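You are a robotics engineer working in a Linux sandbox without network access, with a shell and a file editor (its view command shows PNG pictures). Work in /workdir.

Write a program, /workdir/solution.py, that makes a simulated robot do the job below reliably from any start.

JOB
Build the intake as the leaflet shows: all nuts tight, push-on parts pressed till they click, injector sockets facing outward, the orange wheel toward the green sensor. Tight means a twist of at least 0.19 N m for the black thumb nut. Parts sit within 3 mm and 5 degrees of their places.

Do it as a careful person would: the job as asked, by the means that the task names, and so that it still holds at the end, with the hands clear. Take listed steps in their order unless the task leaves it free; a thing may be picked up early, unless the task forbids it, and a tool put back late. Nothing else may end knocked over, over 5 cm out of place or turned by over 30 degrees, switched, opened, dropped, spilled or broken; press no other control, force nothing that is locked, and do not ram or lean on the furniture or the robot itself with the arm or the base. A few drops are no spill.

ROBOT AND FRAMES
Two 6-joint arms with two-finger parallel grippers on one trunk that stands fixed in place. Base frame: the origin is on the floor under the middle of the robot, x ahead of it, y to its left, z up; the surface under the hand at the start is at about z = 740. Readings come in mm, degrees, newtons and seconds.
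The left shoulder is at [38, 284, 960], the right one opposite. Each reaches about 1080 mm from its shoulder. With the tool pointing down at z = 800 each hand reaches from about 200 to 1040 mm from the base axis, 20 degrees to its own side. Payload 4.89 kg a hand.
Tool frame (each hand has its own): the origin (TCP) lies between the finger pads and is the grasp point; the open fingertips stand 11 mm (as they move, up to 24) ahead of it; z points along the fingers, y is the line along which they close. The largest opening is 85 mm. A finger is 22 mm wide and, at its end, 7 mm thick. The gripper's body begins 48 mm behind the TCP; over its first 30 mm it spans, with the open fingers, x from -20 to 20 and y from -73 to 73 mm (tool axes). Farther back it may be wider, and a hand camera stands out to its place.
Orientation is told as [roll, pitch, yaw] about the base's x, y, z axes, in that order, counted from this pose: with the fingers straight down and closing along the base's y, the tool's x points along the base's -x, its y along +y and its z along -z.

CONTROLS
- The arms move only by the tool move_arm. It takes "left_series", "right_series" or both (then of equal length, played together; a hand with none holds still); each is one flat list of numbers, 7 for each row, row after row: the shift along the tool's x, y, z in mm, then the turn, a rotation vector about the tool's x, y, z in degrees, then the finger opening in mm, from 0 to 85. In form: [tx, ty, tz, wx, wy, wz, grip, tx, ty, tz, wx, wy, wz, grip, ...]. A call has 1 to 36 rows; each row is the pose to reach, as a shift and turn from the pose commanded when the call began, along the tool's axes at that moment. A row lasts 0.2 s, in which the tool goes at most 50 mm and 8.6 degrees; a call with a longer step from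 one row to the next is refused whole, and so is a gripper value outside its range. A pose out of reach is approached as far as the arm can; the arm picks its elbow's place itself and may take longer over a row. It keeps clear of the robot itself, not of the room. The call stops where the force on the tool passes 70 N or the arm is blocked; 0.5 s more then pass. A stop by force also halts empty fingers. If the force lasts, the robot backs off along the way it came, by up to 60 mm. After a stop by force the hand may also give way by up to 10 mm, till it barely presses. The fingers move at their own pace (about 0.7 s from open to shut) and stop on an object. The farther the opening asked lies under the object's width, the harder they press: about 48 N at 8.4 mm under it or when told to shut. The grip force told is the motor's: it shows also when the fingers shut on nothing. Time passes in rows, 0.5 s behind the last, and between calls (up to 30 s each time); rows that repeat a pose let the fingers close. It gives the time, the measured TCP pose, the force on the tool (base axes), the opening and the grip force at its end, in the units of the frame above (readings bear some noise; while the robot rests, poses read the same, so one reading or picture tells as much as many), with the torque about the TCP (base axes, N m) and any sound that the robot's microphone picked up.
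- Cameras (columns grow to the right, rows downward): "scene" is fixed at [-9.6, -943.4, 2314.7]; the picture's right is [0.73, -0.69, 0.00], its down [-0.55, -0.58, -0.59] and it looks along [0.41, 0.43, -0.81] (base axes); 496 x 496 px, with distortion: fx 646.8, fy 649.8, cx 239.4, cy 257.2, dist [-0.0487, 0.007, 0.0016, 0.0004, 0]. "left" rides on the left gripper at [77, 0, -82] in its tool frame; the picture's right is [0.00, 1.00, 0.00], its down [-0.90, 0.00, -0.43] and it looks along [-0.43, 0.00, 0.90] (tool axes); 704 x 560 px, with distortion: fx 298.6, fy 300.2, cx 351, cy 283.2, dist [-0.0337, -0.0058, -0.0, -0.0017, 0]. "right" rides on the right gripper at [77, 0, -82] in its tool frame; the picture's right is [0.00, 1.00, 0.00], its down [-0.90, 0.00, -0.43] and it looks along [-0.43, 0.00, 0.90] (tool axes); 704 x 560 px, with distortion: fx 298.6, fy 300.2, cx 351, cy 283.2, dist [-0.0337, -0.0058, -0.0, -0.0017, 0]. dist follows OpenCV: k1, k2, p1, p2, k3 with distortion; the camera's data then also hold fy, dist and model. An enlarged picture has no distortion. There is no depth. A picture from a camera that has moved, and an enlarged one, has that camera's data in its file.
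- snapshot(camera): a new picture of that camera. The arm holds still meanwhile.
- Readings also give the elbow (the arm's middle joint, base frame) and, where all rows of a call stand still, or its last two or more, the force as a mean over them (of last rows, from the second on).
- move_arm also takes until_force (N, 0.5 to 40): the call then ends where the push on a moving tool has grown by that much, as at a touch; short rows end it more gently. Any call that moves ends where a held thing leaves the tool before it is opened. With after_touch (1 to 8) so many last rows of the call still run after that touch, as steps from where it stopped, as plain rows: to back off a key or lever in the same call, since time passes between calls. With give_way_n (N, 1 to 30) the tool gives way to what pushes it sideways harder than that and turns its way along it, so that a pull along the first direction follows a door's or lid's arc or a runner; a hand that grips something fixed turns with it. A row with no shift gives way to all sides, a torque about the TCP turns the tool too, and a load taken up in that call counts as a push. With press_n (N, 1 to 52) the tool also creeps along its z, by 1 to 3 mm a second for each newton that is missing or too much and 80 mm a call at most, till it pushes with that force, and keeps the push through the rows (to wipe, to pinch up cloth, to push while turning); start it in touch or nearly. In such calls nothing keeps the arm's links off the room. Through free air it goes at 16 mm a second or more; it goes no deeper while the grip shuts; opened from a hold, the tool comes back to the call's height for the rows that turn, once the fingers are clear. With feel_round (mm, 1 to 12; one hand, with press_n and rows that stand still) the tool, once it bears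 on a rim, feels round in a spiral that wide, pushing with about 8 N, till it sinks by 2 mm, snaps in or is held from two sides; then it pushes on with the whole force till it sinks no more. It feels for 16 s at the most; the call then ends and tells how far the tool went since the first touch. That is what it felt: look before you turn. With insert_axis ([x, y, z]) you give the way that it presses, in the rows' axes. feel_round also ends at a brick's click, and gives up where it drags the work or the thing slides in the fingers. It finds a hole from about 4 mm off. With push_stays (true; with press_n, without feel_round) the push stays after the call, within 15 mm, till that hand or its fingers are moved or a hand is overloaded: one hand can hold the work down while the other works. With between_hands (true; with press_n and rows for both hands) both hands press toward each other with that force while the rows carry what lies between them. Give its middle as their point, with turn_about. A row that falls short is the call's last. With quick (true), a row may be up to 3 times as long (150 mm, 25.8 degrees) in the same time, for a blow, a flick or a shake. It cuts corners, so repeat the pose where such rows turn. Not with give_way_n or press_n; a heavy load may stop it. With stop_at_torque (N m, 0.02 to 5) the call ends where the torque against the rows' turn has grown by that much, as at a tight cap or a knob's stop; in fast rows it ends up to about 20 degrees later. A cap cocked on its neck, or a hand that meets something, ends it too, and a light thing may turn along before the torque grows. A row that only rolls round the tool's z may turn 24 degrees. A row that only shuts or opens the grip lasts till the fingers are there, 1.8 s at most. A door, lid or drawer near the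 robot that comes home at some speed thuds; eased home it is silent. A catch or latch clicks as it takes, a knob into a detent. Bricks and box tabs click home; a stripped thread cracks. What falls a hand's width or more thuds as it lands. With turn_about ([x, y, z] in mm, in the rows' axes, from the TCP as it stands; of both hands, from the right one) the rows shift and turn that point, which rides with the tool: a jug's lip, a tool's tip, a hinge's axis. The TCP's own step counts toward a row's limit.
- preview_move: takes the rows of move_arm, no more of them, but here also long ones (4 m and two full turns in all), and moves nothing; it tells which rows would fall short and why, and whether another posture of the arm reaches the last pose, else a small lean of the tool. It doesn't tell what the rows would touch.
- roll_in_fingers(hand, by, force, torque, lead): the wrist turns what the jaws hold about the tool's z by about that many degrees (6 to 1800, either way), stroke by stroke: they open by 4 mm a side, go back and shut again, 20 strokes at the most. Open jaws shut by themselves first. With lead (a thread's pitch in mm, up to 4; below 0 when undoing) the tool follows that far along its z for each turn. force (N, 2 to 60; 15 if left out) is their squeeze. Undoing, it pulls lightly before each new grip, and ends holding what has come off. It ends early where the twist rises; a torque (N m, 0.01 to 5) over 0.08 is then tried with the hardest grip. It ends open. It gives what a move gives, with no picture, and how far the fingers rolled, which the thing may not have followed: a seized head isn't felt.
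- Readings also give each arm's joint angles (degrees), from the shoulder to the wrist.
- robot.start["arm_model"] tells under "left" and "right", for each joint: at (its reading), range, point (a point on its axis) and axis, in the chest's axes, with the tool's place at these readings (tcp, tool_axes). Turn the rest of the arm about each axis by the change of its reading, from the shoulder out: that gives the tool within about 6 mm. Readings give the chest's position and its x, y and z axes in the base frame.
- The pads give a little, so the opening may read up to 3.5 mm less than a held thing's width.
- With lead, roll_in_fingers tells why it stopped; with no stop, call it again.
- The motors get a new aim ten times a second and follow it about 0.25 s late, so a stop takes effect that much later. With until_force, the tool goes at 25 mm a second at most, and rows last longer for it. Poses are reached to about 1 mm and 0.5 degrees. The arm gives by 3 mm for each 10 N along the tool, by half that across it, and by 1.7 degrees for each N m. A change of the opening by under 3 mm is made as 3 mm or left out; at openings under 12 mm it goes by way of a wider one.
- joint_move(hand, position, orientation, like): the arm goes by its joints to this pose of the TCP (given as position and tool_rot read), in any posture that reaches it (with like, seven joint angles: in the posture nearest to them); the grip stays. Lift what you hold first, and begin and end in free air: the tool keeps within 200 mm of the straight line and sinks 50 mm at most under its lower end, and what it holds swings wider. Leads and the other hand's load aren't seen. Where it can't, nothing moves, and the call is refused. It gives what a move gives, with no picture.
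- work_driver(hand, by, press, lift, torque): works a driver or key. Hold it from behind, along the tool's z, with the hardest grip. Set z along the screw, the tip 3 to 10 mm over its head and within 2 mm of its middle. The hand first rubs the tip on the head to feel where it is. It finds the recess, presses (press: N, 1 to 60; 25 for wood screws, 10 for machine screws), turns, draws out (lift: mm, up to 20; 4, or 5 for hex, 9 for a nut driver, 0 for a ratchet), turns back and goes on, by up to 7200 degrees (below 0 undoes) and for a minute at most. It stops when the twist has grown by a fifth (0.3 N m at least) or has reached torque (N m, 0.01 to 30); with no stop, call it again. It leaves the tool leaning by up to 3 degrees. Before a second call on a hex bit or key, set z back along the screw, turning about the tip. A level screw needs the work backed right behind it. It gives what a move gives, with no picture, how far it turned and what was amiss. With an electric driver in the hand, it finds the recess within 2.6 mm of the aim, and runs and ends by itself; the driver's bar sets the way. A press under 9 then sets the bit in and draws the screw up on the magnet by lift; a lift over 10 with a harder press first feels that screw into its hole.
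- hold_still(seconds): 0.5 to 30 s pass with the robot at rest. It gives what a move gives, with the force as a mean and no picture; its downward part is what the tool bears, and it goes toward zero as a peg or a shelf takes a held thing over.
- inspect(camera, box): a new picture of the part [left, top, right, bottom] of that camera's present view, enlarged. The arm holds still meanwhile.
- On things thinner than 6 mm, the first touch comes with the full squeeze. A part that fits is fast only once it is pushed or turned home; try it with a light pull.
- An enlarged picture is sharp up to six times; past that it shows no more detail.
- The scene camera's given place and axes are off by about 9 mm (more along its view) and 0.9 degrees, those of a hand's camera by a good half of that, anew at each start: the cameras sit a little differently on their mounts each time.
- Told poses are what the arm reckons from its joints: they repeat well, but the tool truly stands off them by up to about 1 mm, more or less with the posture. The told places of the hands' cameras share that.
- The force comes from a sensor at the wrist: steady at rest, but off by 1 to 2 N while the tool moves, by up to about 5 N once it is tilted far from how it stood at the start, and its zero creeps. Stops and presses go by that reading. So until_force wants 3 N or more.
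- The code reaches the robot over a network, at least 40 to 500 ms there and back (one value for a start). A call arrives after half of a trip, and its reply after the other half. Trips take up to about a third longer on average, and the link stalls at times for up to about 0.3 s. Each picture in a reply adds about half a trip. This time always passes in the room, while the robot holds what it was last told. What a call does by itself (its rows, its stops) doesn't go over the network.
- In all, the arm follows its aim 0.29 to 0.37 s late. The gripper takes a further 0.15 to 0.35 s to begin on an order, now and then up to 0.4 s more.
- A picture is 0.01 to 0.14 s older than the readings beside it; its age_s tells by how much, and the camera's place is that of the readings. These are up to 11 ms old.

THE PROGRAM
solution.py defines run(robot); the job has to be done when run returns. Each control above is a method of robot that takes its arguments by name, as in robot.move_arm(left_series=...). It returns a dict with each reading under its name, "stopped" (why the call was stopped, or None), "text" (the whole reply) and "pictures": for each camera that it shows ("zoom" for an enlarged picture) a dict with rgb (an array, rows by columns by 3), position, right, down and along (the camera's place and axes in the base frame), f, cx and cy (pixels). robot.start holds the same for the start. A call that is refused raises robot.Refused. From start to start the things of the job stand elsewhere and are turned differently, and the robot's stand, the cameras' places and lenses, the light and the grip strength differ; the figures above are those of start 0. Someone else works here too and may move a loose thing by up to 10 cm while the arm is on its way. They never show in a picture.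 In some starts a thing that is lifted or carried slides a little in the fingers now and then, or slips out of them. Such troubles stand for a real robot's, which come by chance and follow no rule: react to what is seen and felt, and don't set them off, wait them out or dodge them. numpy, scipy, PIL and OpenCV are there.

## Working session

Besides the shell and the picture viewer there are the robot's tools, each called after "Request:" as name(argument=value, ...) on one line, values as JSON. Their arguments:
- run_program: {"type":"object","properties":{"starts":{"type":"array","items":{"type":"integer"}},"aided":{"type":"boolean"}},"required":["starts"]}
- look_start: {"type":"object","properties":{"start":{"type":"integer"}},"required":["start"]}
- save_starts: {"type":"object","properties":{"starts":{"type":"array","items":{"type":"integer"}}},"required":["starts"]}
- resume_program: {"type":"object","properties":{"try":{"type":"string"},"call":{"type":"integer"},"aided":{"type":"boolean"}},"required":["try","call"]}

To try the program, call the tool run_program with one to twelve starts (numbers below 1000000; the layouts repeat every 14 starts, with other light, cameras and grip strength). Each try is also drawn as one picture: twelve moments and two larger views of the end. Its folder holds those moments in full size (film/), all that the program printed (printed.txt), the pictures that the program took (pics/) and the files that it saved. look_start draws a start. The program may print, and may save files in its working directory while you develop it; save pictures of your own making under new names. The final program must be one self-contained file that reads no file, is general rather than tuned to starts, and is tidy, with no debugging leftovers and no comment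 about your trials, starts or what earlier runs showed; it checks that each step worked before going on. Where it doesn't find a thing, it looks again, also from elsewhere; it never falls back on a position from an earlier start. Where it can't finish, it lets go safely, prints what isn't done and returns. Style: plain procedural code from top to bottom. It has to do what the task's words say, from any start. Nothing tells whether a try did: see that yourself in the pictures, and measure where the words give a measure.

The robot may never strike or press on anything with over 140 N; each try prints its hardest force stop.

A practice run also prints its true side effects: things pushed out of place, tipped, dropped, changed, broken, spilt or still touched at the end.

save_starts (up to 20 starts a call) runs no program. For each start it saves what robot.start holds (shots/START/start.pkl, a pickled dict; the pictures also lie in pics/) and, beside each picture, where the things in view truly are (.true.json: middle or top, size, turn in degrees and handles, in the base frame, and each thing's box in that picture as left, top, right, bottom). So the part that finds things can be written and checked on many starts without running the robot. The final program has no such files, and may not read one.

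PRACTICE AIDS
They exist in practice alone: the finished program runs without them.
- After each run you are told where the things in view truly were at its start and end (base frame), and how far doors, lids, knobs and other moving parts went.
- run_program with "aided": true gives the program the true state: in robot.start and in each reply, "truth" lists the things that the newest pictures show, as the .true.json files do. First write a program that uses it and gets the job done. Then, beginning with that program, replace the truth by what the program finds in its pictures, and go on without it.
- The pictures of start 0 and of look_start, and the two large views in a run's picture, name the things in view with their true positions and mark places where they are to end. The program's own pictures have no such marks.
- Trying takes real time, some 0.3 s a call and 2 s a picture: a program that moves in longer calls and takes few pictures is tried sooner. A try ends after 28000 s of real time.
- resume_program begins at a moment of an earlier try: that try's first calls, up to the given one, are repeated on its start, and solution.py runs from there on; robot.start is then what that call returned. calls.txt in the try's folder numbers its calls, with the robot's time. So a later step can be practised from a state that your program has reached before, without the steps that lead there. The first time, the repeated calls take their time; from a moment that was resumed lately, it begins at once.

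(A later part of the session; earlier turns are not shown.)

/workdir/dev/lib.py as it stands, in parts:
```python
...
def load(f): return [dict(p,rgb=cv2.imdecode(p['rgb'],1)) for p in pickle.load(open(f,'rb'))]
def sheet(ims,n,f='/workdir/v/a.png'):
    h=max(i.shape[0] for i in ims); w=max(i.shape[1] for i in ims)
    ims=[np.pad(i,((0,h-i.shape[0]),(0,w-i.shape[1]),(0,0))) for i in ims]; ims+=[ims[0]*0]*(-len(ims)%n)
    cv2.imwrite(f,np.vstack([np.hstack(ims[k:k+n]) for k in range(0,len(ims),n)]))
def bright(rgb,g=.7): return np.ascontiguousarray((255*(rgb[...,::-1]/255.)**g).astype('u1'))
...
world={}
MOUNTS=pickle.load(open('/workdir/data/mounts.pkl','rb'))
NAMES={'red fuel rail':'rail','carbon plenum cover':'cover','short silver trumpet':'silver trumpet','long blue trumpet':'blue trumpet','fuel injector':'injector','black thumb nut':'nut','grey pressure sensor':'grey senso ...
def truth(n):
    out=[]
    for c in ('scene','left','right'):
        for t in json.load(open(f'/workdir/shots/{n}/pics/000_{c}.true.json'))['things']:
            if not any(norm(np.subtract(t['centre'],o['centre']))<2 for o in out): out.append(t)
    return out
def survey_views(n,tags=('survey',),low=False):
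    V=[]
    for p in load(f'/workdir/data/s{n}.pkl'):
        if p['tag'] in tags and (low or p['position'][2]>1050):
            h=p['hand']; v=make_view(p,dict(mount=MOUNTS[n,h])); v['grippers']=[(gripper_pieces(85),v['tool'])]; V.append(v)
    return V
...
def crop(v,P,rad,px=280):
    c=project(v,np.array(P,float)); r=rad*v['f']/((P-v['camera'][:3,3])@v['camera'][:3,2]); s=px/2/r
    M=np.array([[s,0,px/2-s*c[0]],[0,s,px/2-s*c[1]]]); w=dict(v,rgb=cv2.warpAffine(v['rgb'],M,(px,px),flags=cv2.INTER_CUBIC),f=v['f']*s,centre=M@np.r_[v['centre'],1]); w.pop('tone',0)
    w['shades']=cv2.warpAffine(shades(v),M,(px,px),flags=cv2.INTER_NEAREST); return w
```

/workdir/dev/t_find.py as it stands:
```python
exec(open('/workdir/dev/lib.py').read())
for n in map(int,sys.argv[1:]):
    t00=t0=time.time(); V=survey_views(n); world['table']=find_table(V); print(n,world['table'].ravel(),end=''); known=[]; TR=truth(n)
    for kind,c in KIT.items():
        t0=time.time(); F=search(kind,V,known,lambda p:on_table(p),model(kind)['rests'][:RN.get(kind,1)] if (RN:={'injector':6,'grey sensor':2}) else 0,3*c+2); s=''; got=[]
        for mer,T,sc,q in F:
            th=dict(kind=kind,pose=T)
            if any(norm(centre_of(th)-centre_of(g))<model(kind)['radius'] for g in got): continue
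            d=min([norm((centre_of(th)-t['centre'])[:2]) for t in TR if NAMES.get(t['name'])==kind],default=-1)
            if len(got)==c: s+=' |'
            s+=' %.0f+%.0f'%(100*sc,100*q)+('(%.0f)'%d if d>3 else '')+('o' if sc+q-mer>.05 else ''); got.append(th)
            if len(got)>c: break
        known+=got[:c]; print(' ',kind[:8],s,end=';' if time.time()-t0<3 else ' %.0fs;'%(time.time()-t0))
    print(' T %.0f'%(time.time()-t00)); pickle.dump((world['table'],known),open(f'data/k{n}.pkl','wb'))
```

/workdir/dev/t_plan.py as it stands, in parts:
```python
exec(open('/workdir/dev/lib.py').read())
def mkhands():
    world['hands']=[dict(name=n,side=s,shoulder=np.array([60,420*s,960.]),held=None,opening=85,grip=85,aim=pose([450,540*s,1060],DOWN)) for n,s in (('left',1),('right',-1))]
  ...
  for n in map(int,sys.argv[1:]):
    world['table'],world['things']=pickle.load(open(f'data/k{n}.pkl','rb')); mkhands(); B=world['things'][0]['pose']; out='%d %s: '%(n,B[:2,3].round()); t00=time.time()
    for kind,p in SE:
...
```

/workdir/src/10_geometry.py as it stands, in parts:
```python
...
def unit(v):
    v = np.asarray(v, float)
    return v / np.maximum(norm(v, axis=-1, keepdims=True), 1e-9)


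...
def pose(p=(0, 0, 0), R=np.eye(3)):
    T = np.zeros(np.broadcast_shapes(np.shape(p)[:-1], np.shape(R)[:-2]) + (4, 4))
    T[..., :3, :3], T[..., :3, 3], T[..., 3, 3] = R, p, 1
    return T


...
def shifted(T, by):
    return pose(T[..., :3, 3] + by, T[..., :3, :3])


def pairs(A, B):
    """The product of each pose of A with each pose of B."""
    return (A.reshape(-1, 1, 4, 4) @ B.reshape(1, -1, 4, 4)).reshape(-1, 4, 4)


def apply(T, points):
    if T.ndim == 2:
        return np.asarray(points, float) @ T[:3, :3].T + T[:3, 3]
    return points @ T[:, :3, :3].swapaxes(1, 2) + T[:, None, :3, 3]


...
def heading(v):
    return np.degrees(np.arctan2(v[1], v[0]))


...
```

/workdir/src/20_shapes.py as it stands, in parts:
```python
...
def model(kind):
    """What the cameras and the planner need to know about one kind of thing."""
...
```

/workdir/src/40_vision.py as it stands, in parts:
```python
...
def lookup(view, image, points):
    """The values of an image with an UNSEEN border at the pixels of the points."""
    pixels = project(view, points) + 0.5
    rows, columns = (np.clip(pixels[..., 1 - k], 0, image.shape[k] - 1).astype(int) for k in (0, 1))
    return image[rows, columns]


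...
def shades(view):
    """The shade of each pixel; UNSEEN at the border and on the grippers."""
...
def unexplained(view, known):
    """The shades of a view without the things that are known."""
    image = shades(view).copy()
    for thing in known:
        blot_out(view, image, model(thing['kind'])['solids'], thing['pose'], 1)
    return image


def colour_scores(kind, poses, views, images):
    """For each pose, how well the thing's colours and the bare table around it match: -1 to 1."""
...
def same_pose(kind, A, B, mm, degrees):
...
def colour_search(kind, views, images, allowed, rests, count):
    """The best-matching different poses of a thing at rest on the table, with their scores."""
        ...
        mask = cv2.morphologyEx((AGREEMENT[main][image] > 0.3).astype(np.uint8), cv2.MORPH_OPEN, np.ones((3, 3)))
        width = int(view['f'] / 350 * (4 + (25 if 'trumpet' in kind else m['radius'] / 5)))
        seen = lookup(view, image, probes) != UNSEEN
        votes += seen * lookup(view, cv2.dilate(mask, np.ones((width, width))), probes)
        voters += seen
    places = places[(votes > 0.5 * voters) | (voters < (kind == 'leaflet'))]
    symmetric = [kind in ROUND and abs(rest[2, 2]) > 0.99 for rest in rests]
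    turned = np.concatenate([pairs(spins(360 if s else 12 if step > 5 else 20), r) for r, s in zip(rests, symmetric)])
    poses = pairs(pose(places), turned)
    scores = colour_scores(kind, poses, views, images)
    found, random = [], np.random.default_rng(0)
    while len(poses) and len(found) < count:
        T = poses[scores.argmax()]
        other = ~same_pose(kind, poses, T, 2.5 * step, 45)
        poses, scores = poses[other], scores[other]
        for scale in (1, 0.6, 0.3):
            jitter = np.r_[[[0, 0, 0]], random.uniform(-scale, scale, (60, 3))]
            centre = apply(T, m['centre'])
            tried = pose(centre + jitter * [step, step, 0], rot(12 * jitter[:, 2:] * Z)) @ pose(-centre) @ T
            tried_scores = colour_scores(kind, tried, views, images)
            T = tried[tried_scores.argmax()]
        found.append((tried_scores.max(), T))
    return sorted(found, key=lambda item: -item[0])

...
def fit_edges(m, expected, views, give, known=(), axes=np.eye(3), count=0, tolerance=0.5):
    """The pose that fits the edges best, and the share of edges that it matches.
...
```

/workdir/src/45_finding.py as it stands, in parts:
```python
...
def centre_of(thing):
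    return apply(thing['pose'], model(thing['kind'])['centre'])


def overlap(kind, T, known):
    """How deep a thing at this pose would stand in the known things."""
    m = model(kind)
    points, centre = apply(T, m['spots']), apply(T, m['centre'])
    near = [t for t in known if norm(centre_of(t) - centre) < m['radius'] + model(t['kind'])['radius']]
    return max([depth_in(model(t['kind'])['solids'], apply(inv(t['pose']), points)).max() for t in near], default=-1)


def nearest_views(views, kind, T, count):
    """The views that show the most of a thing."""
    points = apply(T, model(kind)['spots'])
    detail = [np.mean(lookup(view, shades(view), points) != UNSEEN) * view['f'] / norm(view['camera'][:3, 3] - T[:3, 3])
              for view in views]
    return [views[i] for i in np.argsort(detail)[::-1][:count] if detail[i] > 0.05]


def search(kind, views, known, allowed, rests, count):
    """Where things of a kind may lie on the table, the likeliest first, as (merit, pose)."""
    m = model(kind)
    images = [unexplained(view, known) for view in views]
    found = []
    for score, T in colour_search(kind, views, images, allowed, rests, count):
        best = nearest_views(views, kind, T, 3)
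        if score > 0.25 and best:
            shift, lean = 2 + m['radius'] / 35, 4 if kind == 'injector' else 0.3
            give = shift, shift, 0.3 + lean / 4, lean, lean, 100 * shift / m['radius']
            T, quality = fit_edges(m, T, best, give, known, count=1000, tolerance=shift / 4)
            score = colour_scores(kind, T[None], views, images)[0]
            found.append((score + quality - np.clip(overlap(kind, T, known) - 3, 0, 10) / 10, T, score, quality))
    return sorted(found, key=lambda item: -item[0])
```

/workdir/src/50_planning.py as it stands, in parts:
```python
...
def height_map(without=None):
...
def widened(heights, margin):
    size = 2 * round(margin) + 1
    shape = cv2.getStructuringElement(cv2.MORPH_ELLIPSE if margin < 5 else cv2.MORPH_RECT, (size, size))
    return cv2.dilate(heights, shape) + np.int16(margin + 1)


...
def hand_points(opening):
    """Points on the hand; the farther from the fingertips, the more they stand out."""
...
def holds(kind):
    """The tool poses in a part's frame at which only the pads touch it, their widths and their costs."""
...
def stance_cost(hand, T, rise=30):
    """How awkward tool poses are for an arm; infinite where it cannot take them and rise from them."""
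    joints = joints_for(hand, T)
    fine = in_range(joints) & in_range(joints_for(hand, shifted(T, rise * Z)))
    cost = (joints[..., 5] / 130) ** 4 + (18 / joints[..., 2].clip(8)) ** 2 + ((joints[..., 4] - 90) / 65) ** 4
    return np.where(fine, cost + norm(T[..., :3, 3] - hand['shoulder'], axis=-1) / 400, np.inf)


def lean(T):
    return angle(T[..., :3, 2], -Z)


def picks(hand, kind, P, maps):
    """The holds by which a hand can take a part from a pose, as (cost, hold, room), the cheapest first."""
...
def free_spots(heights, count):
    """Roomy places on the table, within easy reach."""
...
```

```bash
cd /workdir; cat > /tmp/a.py <<'E'
exec(open('/workdir/dev/lib.py').read())
ims=[]
for n,P in ((1,(985,241)),(2,(981,-20)),(7,(876,31)),(8,(637,-187)),(10,(887,208)),(11,(509,-82)),(13,(942,25)),(12,(830,30)),(10,None),(6,None)):
    V=survey_views(n); tb,K=pickle.load(open(f'data/k{n}.pkl','rb'))
    if P is None:
        kind='injector' if n==10 else 'grey sensor'
        T=[t for t in truth(n) if NAMES.get(t['name'])==kind]; print(n,[(t['centre'],t['yaw'],t['tilt']) for t in T]); 
        P=max(T,key=lambda t:min(norm(centre_of(k)-t['centre']) for k in K if k['kind']==kind))['centre'][:2]
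    P=np.r_[P,748.]; t=min(truth(n),key=lambda t:norm(t['centre']-P)); print(n,t['name'],t['centre'],t['yaw'],t['tilt'],K[0]['pose'][:2,3])
    P=np.array(t['centre']); v=max([v for v in V if lookup(v,shades(v),P)!=UNSEEN],key=lambda v:unit(v['camera'][:3,3]-P)[2]); w=crop(v,P,75,320); im=bright(w['rgb']); cv2.putText(im,str(n),(5,25),0,.8,(0,0,255),2); ims.append(im)
sheet(ims,5)
E
python /tmp/a.py
```

```text
1 fuel injector [1007.0, 222.0, 748.0] 37.0 90 [ 806.76 -169.39]
2 fuel injector [1010.0, -23.0, 748.0] 70.0 90 [ 907.9  -174.57]
7 fuel injector [877.0, 59.0, 748.0] 173.0 90 [807.42 -68.24]
8 carbon plenum cover [572.0, -117.0, 769.0] -81.0 0 [ 754.88 -121.58]
10 fuel injector [906.0, 226.0, 748.0] 122.0 90 [857.45 -22.19]
11 green temperature sensor [520.0, -89.0, 749.0] -33.0 94 [657.06  30.12]
13 fuel injector [955.0, 0.0, 748.0] -6.0 90 [854.83 -69.8 ]
12 black thumb nut [822.0, -16.0, 747.0] 103.0 0 [757.99 -69.13]
10 [([906.0, 226.0, 748.0], 122.0, 90), ([669.0, 175.0, 748.0], 20.0, 90), ([986.0, 296.0, 748.0], 95.0, 90), ([650.0, 319.0, 748.0], -51.0, 90)]
10 fuel injector [986.0, 296.0, 748.0] 95.0 90 [857.45 -22.19]
6 [([756.0, -493.0, 750.0], -38.0, 90)]
6 grey pressure sensor [756.0, -493.0, 750.0] -38.0 90 [ 858.15 -171.04]
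```

View /workdir/v/a.png

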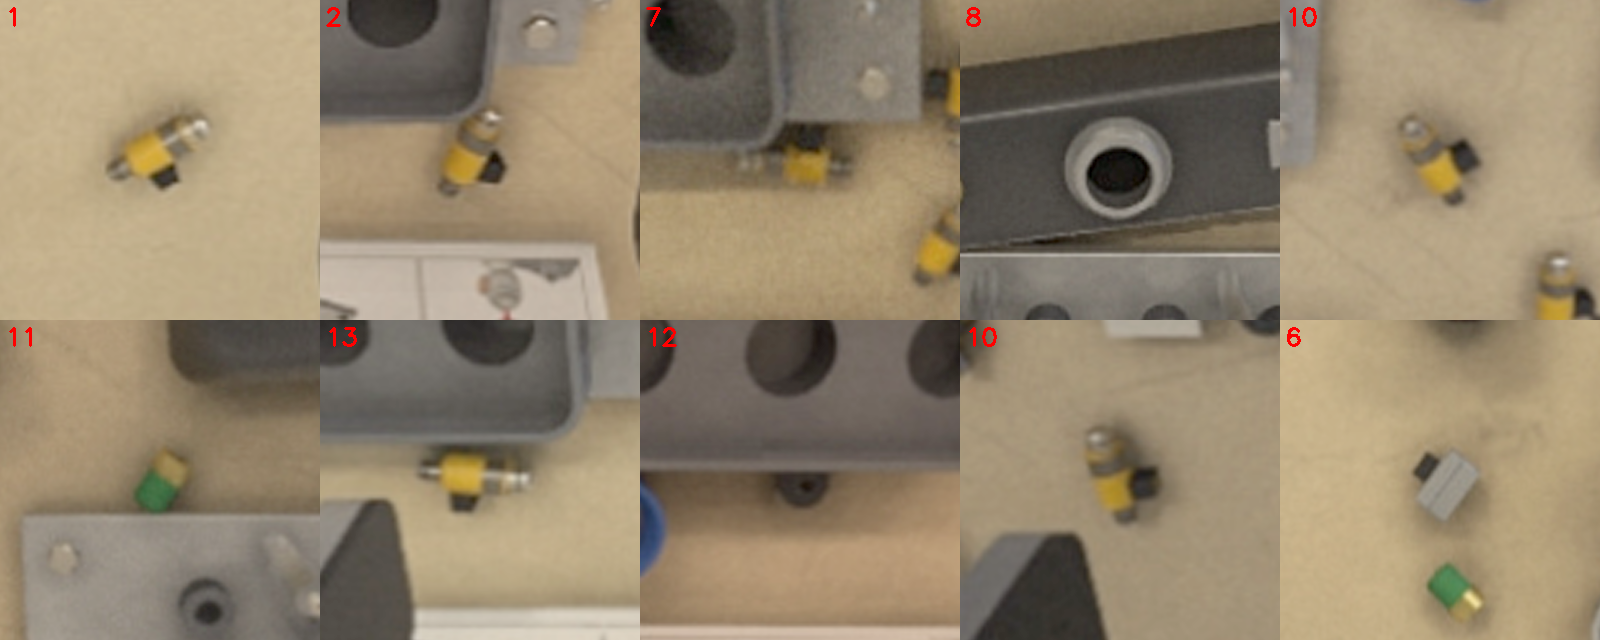

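```bash
cd /workdir; cat > /tmp/a.py <<'E'
exec(open('/workdir/dev/t_plan.py').read().split("if __name__")[0]); mkhands()
for n,kind,P in ((1,'injector',(985,241)),(2,'injector',(981,-20)),(7,'injector',(876,31)),(8,'grey sensor',(637,-187)),(10,'injector',(887,208)),(11,'green sensor',(509,-82)),(13,'injector',(942,25))):
    world['table'],world['things']=pickle.load(open(f'data/k{n}.pkl','rb'))
    t=min([t for t in world['things'] if t['kind']==kind],key=lambda t:norm(t['pose'][:2,3]-P)); hts=height_map(t); maps=[widened(hts,r[1]) for r in ROOMS]
    G,W,C=holds(kind); T=t['pose']@G
    print(n,kind,centre_of(t),'z',t['pose'][:3,2],'x',t['pose'][:3,0],'leaflet',world['things'][1]['pose'][:2,3],heading(world['things'][1]['pose'][:3,0]).round())
    for h in world['hands']:
        ok=(stance_cost(h,T)<np.inf)&(lean(T)<63)&(abs(T[:,2,1])<.4); i=np.flatnonzero(ok)
        tab=[k for k in i if apply(T[k],hand_points(round(W[k]+5)))[:,2].min()>741.3]
        print('   ',h['name'],'reach',ok.sum(),'table',len(tab),'picks',len(picks(h,kind,t['pose'],maps)))
    print('   ',[(s[:2],int(r)) for s,r in free_spots(hts,6)])
E
python /tmp/a.py
```

```text
1 injector [1005.24  223.47  745.37] z [ 0.62 -0.78 -0.04] x [-0.77 -0.62  0.15] leaflet [ 982.09 -146.83] 1.0
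    left reach 224 table 0 picks 0
    right reach 0 table 0 picks 0
    [(array([560., 245.]), 88), (array([560., 345.]), 114), (array([560.,   5.]), 76), (array([560., 145.]), 61), (array([660., 265.]), 72), (array([800., 365.]), 96)]
2 injector [1006.76  -23.94  746.64] z [ 0.94 -0.33 -0.07] x [-0.31 -0.92  0.23] leaflet [1260.72 -181.89] 81.0
    left reach 40 table 2 picks 0
    right reach 52 table 4 picks 0
    [(array([660., 320.]), 96), (array([ 660., -460.]), 95), (array([660.,  60.]), 54), (array([1040.,  120.]), 87), (array([900., 360.]), 91), (array([720., 400.]), 74)]
7 injector [873.93  57.   743.71] z [ 0.12  0.99 -0.07] x [ 0.98 -0.11  0.17] leaflet [1189.4   -60.81] 89.0
    left reach 342 table 0 picks 0
    right reach 234 table 0 picks 0
    [(array([555., 205.]), 74), (array([ 955., -155.]), 91), (array([ 555., -435.]), 71), (array([ 975., -255.]), 91), (array([555., 385.]), 65), (array([ 555., -215.]), 48)]
8 grey sensor [ 631.27 -176.31  750.07] z [-0.49  0.87 -0.  ] x [ 0. -0. -1.] leaflet [ 925.25 -136.06] -2.0
    left reach 60 table 49 picks 0
    right reach 75 table 61 picks 0
    [(array([505., 430.]), 92), (array([505., 330.]), 74), (array([945., 170.]), 89), (array([825., 370.]), 93), (array([945., 270.]), 95), (array([ 825., -390.]), 88)]
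10 injector [905.92 226.69 743.83] z [ 0.84  0.54 -0.02] x [ 0.54 -0.84  0.08] leaflet [1026.36  -18.14] 3.0
    left reach 390 table 0 picks 0
    right reach 23 table 0 picks 0
    [(array([ 610., -330.]), 101), (array([610., 510.]), 102), (array([ 610., -530.]), 101), (array([610., 150.]), 47), (array([710., 550.]), 91), (array([ 730., -550.]), 93)]
11 green sensor [519.92 -88.79 750.16] z [ 0.85 -0.53 -0.05] x [-0.05  0.03 -1.  ] leaflet [1026.32  160.73] -86.0
    left reach 98 table 23 picks 0
    right reach 184 table 43 picks 0
    [(array([ 410., -295.]), 83), (array([ 810., -155.]), 90), (array([ 410., -475.]), 101), (array([ 630., -375.]), 93), (array([410., 505.]), 103), (array([ 910., -135.]), 94)]
13 injector [939.64  -1.32 747.72] z [ 0.09 -1.   -0.04] x [0.98 0.08 0.17] leaflet [1030.6  -99.6] -1.0
    left reach 148 table 14 picks 0
    right reach 98 table 1 picks 0
    [(array([610., 485.]), 94), (array([970., 185.]), 90), (array([630., 125.]), 54), (array([710., 485.]), 90), (array([810., 405.]), 97), (array([ 610., -355.]), 66)]
```

```bash
cd /workdir; python - <<'E'
s=open('src/40_vision.py').read()
s=s.replace("""    poses = pairs(pose(places), turned)
""","""    poses = pairs(pose(places), turned[turned[:, 0, 0] > 0.85] if kind == 'leaflet' else turned)
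""")
s=s.replace("""        other = ~same_pose(kind, poses, T, 2.5 * step, 45)
        poses, scores = poses[other], scores[other]
""","""        crowded = sum(same_pose(kind, earlier, T, m['radius'], 181) for _, earlier in found) > 1
        kept = ~same_pose(kind, poses, T, *((m['radius'], 181) if crowded else (2.5 * step, 45)))
        poses, scores = poses[kept], scores[kept]
""")
open('src/40_vision.py','w').write(s)
s=open('src/45_finding.py').read()
a=s.index("def search")
s=s[:a]+'''def on_the_table(kind, T):
    return shifted(T, (TABLE - apply(T, model(kind)['corners'])[:, 2].min()) * Z)


def fit_resting(kind, T, views, known, shift):
    """Fit a thing that rests on the table and lies within about twice `shift` of a pose."""
    m, tilt = model(kind), 3 if kind == 'injector' else 0.7
    for size in (shift, max(1, shift / 4)):
        give = size, size, 0.1, tilt, tilt, min(8, 100 * size / m['radius'])
        T, quality = fit_edges(m, on_the_table(kind, T), views, give, known, count=600, tolerance=max(0.5, size / 4))
    return on_the_table(kind, T), quality


def search(kind, views, known, allowed, rests, count):
    """Where things of a kind may lie on the table, the likeliest first, as (merit, pose)."""
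    images = [unexplained(view, known) for view in views]
    found = []
    for score, T in colour_search(kind, views, images, allowed, rests, count):
        best = nearest_views(views, kind, T, 3)
        if score > 0.25 and best:
            T, quality = fit_resting(kind, T, best, known, 2 + model(kind)['radius'] / 35)
            score = colour_scores(kind, T[None], views, images)[0]
            found.append((score + quality - np.clip(overlap(kind, T, known) - 3, 0, 10) / 10, T, score, quality))
    return sorted(found, key=lambda item: -item[0])
'''
open('src/45_finding.py','w').write(s)
E
export OMP_NUM_THREADS=1 OPENCV_FOR_THREADS_NUM=1; (python dev/t_find.py 0 1 2 3 4 5 6 > /tmp/o1 &  python dev/t_find.py 7 8 9 10 11 12 13 >/tmp/o2; wait; cat /tmp/o1 /tmp/o2 | awk -F';' '{sub(/\[.*\]/,"",$1); print $1,$2,$8,$13,$NF}'); (timeout 250 python dev/t_plan.py 0 1 2 3 4 5 6 > /tmp/o1 &  timeout 250 python dev/t_plan.py 7 8 9 10 11 12 13 >/tmp/o2; wait; cat /tmp/o1 /tmp/o2 | sed -E 's/ [a-z]{3}:[lr]\.H?( |$)/ /g; s/ [a-z]{3}:[lr]\.H?( |$)/ /g')
```

```text
0   base  76+49 | 23+28 7s   leaflet  69+58 | 39+7   injector  44+52 39+52 43+48 28+49 5s   grey sen  46+65 | 32+32(716) 5s  T 46
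1   base  79+46 | 33+16 6s   leaflet  62+55   injector  44+55 39+53(3) 32+52 24+51(3) 4s   grey sen  47+67 | 37+63(310) 5s  T 41
2   base  67+36 | 27+22 7s   leaflet  51+48 | 31+24   injector  43+61 47+51 31+52 32+46(4) 5s   grey sen  51+58 | 39+30(462)o 5s  T 45
3   base  66+53 | 33+21 6s   leaflet  76+54 | 34+18   injector  45+50 38+52(3) 40+47 24+53 4s   grey sen  62+76 | 34+40(513) 3s  T 38
4   base  74+42 | 33+19 6s   leaflet  73+40 | 42+7   injector  40+59 35+48 34+46(3) 17+52 4s   grey sen  62+62(4) | 42+36(456) 5s  T 43
5   base  69+46 | 26+20 6s   leaflet  65+54 | 26+18   injector  43+61 44+54 41+45(4) 35+49(5) 3s   grey sen  53+66 | 49+36(416) 3s  T 36
6   base  62+47 | 31+23 6s   leaflet  63+59 | 29+24   injector  43+53 40+54 36+56 35+52 4s   grey sen  56+52 | 6+37(441)o 5s  T 40
7   base  76+47 | 34+19 7s   leaflet  53+29 | 25+21   injector  40+46 30+46(10) 35+40(4) 28+45 5s   grey sen  53+66 | 20+30(727) 3s  T 46
8   base  76+35 | 30+19 6s   leaflet  49+34 | 22+10   injector  41+40 38+38 31+44 28+40(3) 5s   grey sen  47+58(5) | 15+23(360)o 4s  T 42
9   base  72+48 | 30+19 6s   leaflet  63+68 | 38+21   injector  44+53 44+52 40+54 33+48 4s   grey sen  64+58 | 27+36(917) 3s  T 38
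10   base  75+44 | 21+19 7s   leaflet  62+75 | 26+8   injector  40+49 40+47 23+43 3s   grey sen  62+74 | 33+28(825) 5s  T 43
11   base  74+47 | 31+19 6s   leaflet  72+32 | 34+20   injector  46+55 49+49 45+52 38+52 4s   grey sen  67+54 | 30+32(190) 3s  T 39
12   base  74+48 | 31+17 6s   leaflet  70+73 | 36+9   injector  42+48 37+48(3) 40+39 31+32(9) 4s   grey sen  54+64 | 48+50(443)  T 35
13   base  74+34 | 29+20 7s   leaflet  55+43 | 26+24   injector  40+52 37+49 39+46 26+49(16) 4s   grey sen  43+56 | 37+14(297)o 5s  T 45
0 [ 808. -169.]:  inj:l9.H nut:l.>r. sil:r. gre:r53.37>r. gre:r43.52>r. res:r.>r46.45>r.(3s) T11
1 [ 806. -169.]:  inj:l.7>l.H inj:r!H inj:l19.H sil:r. blu:r15.15 nut:l.>r. gre:r.>r45.45>r. gre:r42.52>r. res:r39.52>r. T8
2 [ 906. -172.]:  inj:l32?H rai:r.8 nut:l.>r. sil:r.8 cov:r. nut:NONE[677. 214.](6s) gre:r.>r45!45>r.8 gre:r.>l40.52>r.7 res:r47.45>r. fil:r9.8 T15
3 [ 757. -120.]:  inj:l.H sil:r. cov:r. nut:l.>r. gre:r54.37>r. gre:r42.53>r. res:r.>r46.45>r.(3s) T8
4 [756. -21.]:  inj:l.H sil:r. cov:r. gre:r.>r52.37>r. gre:r34?60>r. res:r39.52>r. T7
5 [756. 131.]:  inj:l24!H nut:l? sil:l15.14 cov:l. gre:r47.45>l. gre:l43.52>l. res:r47.45>l. T4
6 [ 858. -171.]:  inj:l.H sil:r. cov:r. nut:l30.30>r. gre:r.>r45.45>r. gre:r41.53>r. res:r47.45>r. T6
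7 [807. -68.]:  inj:l?>l.H inj:l.7>l.H inj:l10.H sil:r. cov:r. nut:l.8>r. gre:r52.37>r. gre:r.>r33.60>r. res:r55.37>r. T10
8 [ 754. -121.]:  inj:l.H sil:r. cov:r. nut:l.>r. gre:r47.45>r. gre:r34!60>r. res:r46.45>r. T6
9 [858.  30.]:  inj:l12.H rai:l. sil:r13.15 blu:r.7 nut:l. nut:l.>r. gre:r.>r45.45>l. gre:l41.52>l.7 res:r53.37>l. thr:r.7 fil:r17.15 T8
10 [856. -23.]:  inj:missing sil:r.7 blu:r14.14 sil:r13.15 nut:l.>r. gre:r.>r45.45>l. gre:r.>r40.53>r. res:r46.45>r. thr:r.7 fil:r10.7 T8
11 [657.  30.]:  inj:l.8>l.H nut:l. blu:r. nut:l. gre:l50.45>l. gre:NONE[509. -82.] res:r46.45>r. T5
12 [758. -69.]:  inj:l.H nut:l?8>l. sil:r. gre:r45.45>r. gre:r42.52>r. res:r55.37>r. T5
13 [854. -70.]:  inj:NONE[941.  25.] rai:r! sil:r.7 blu:r.7 nut:l.>r. gre:r48.45>r.6 gre:r42.53>r. res:r54.38>r. fil:r10.6 T5
```

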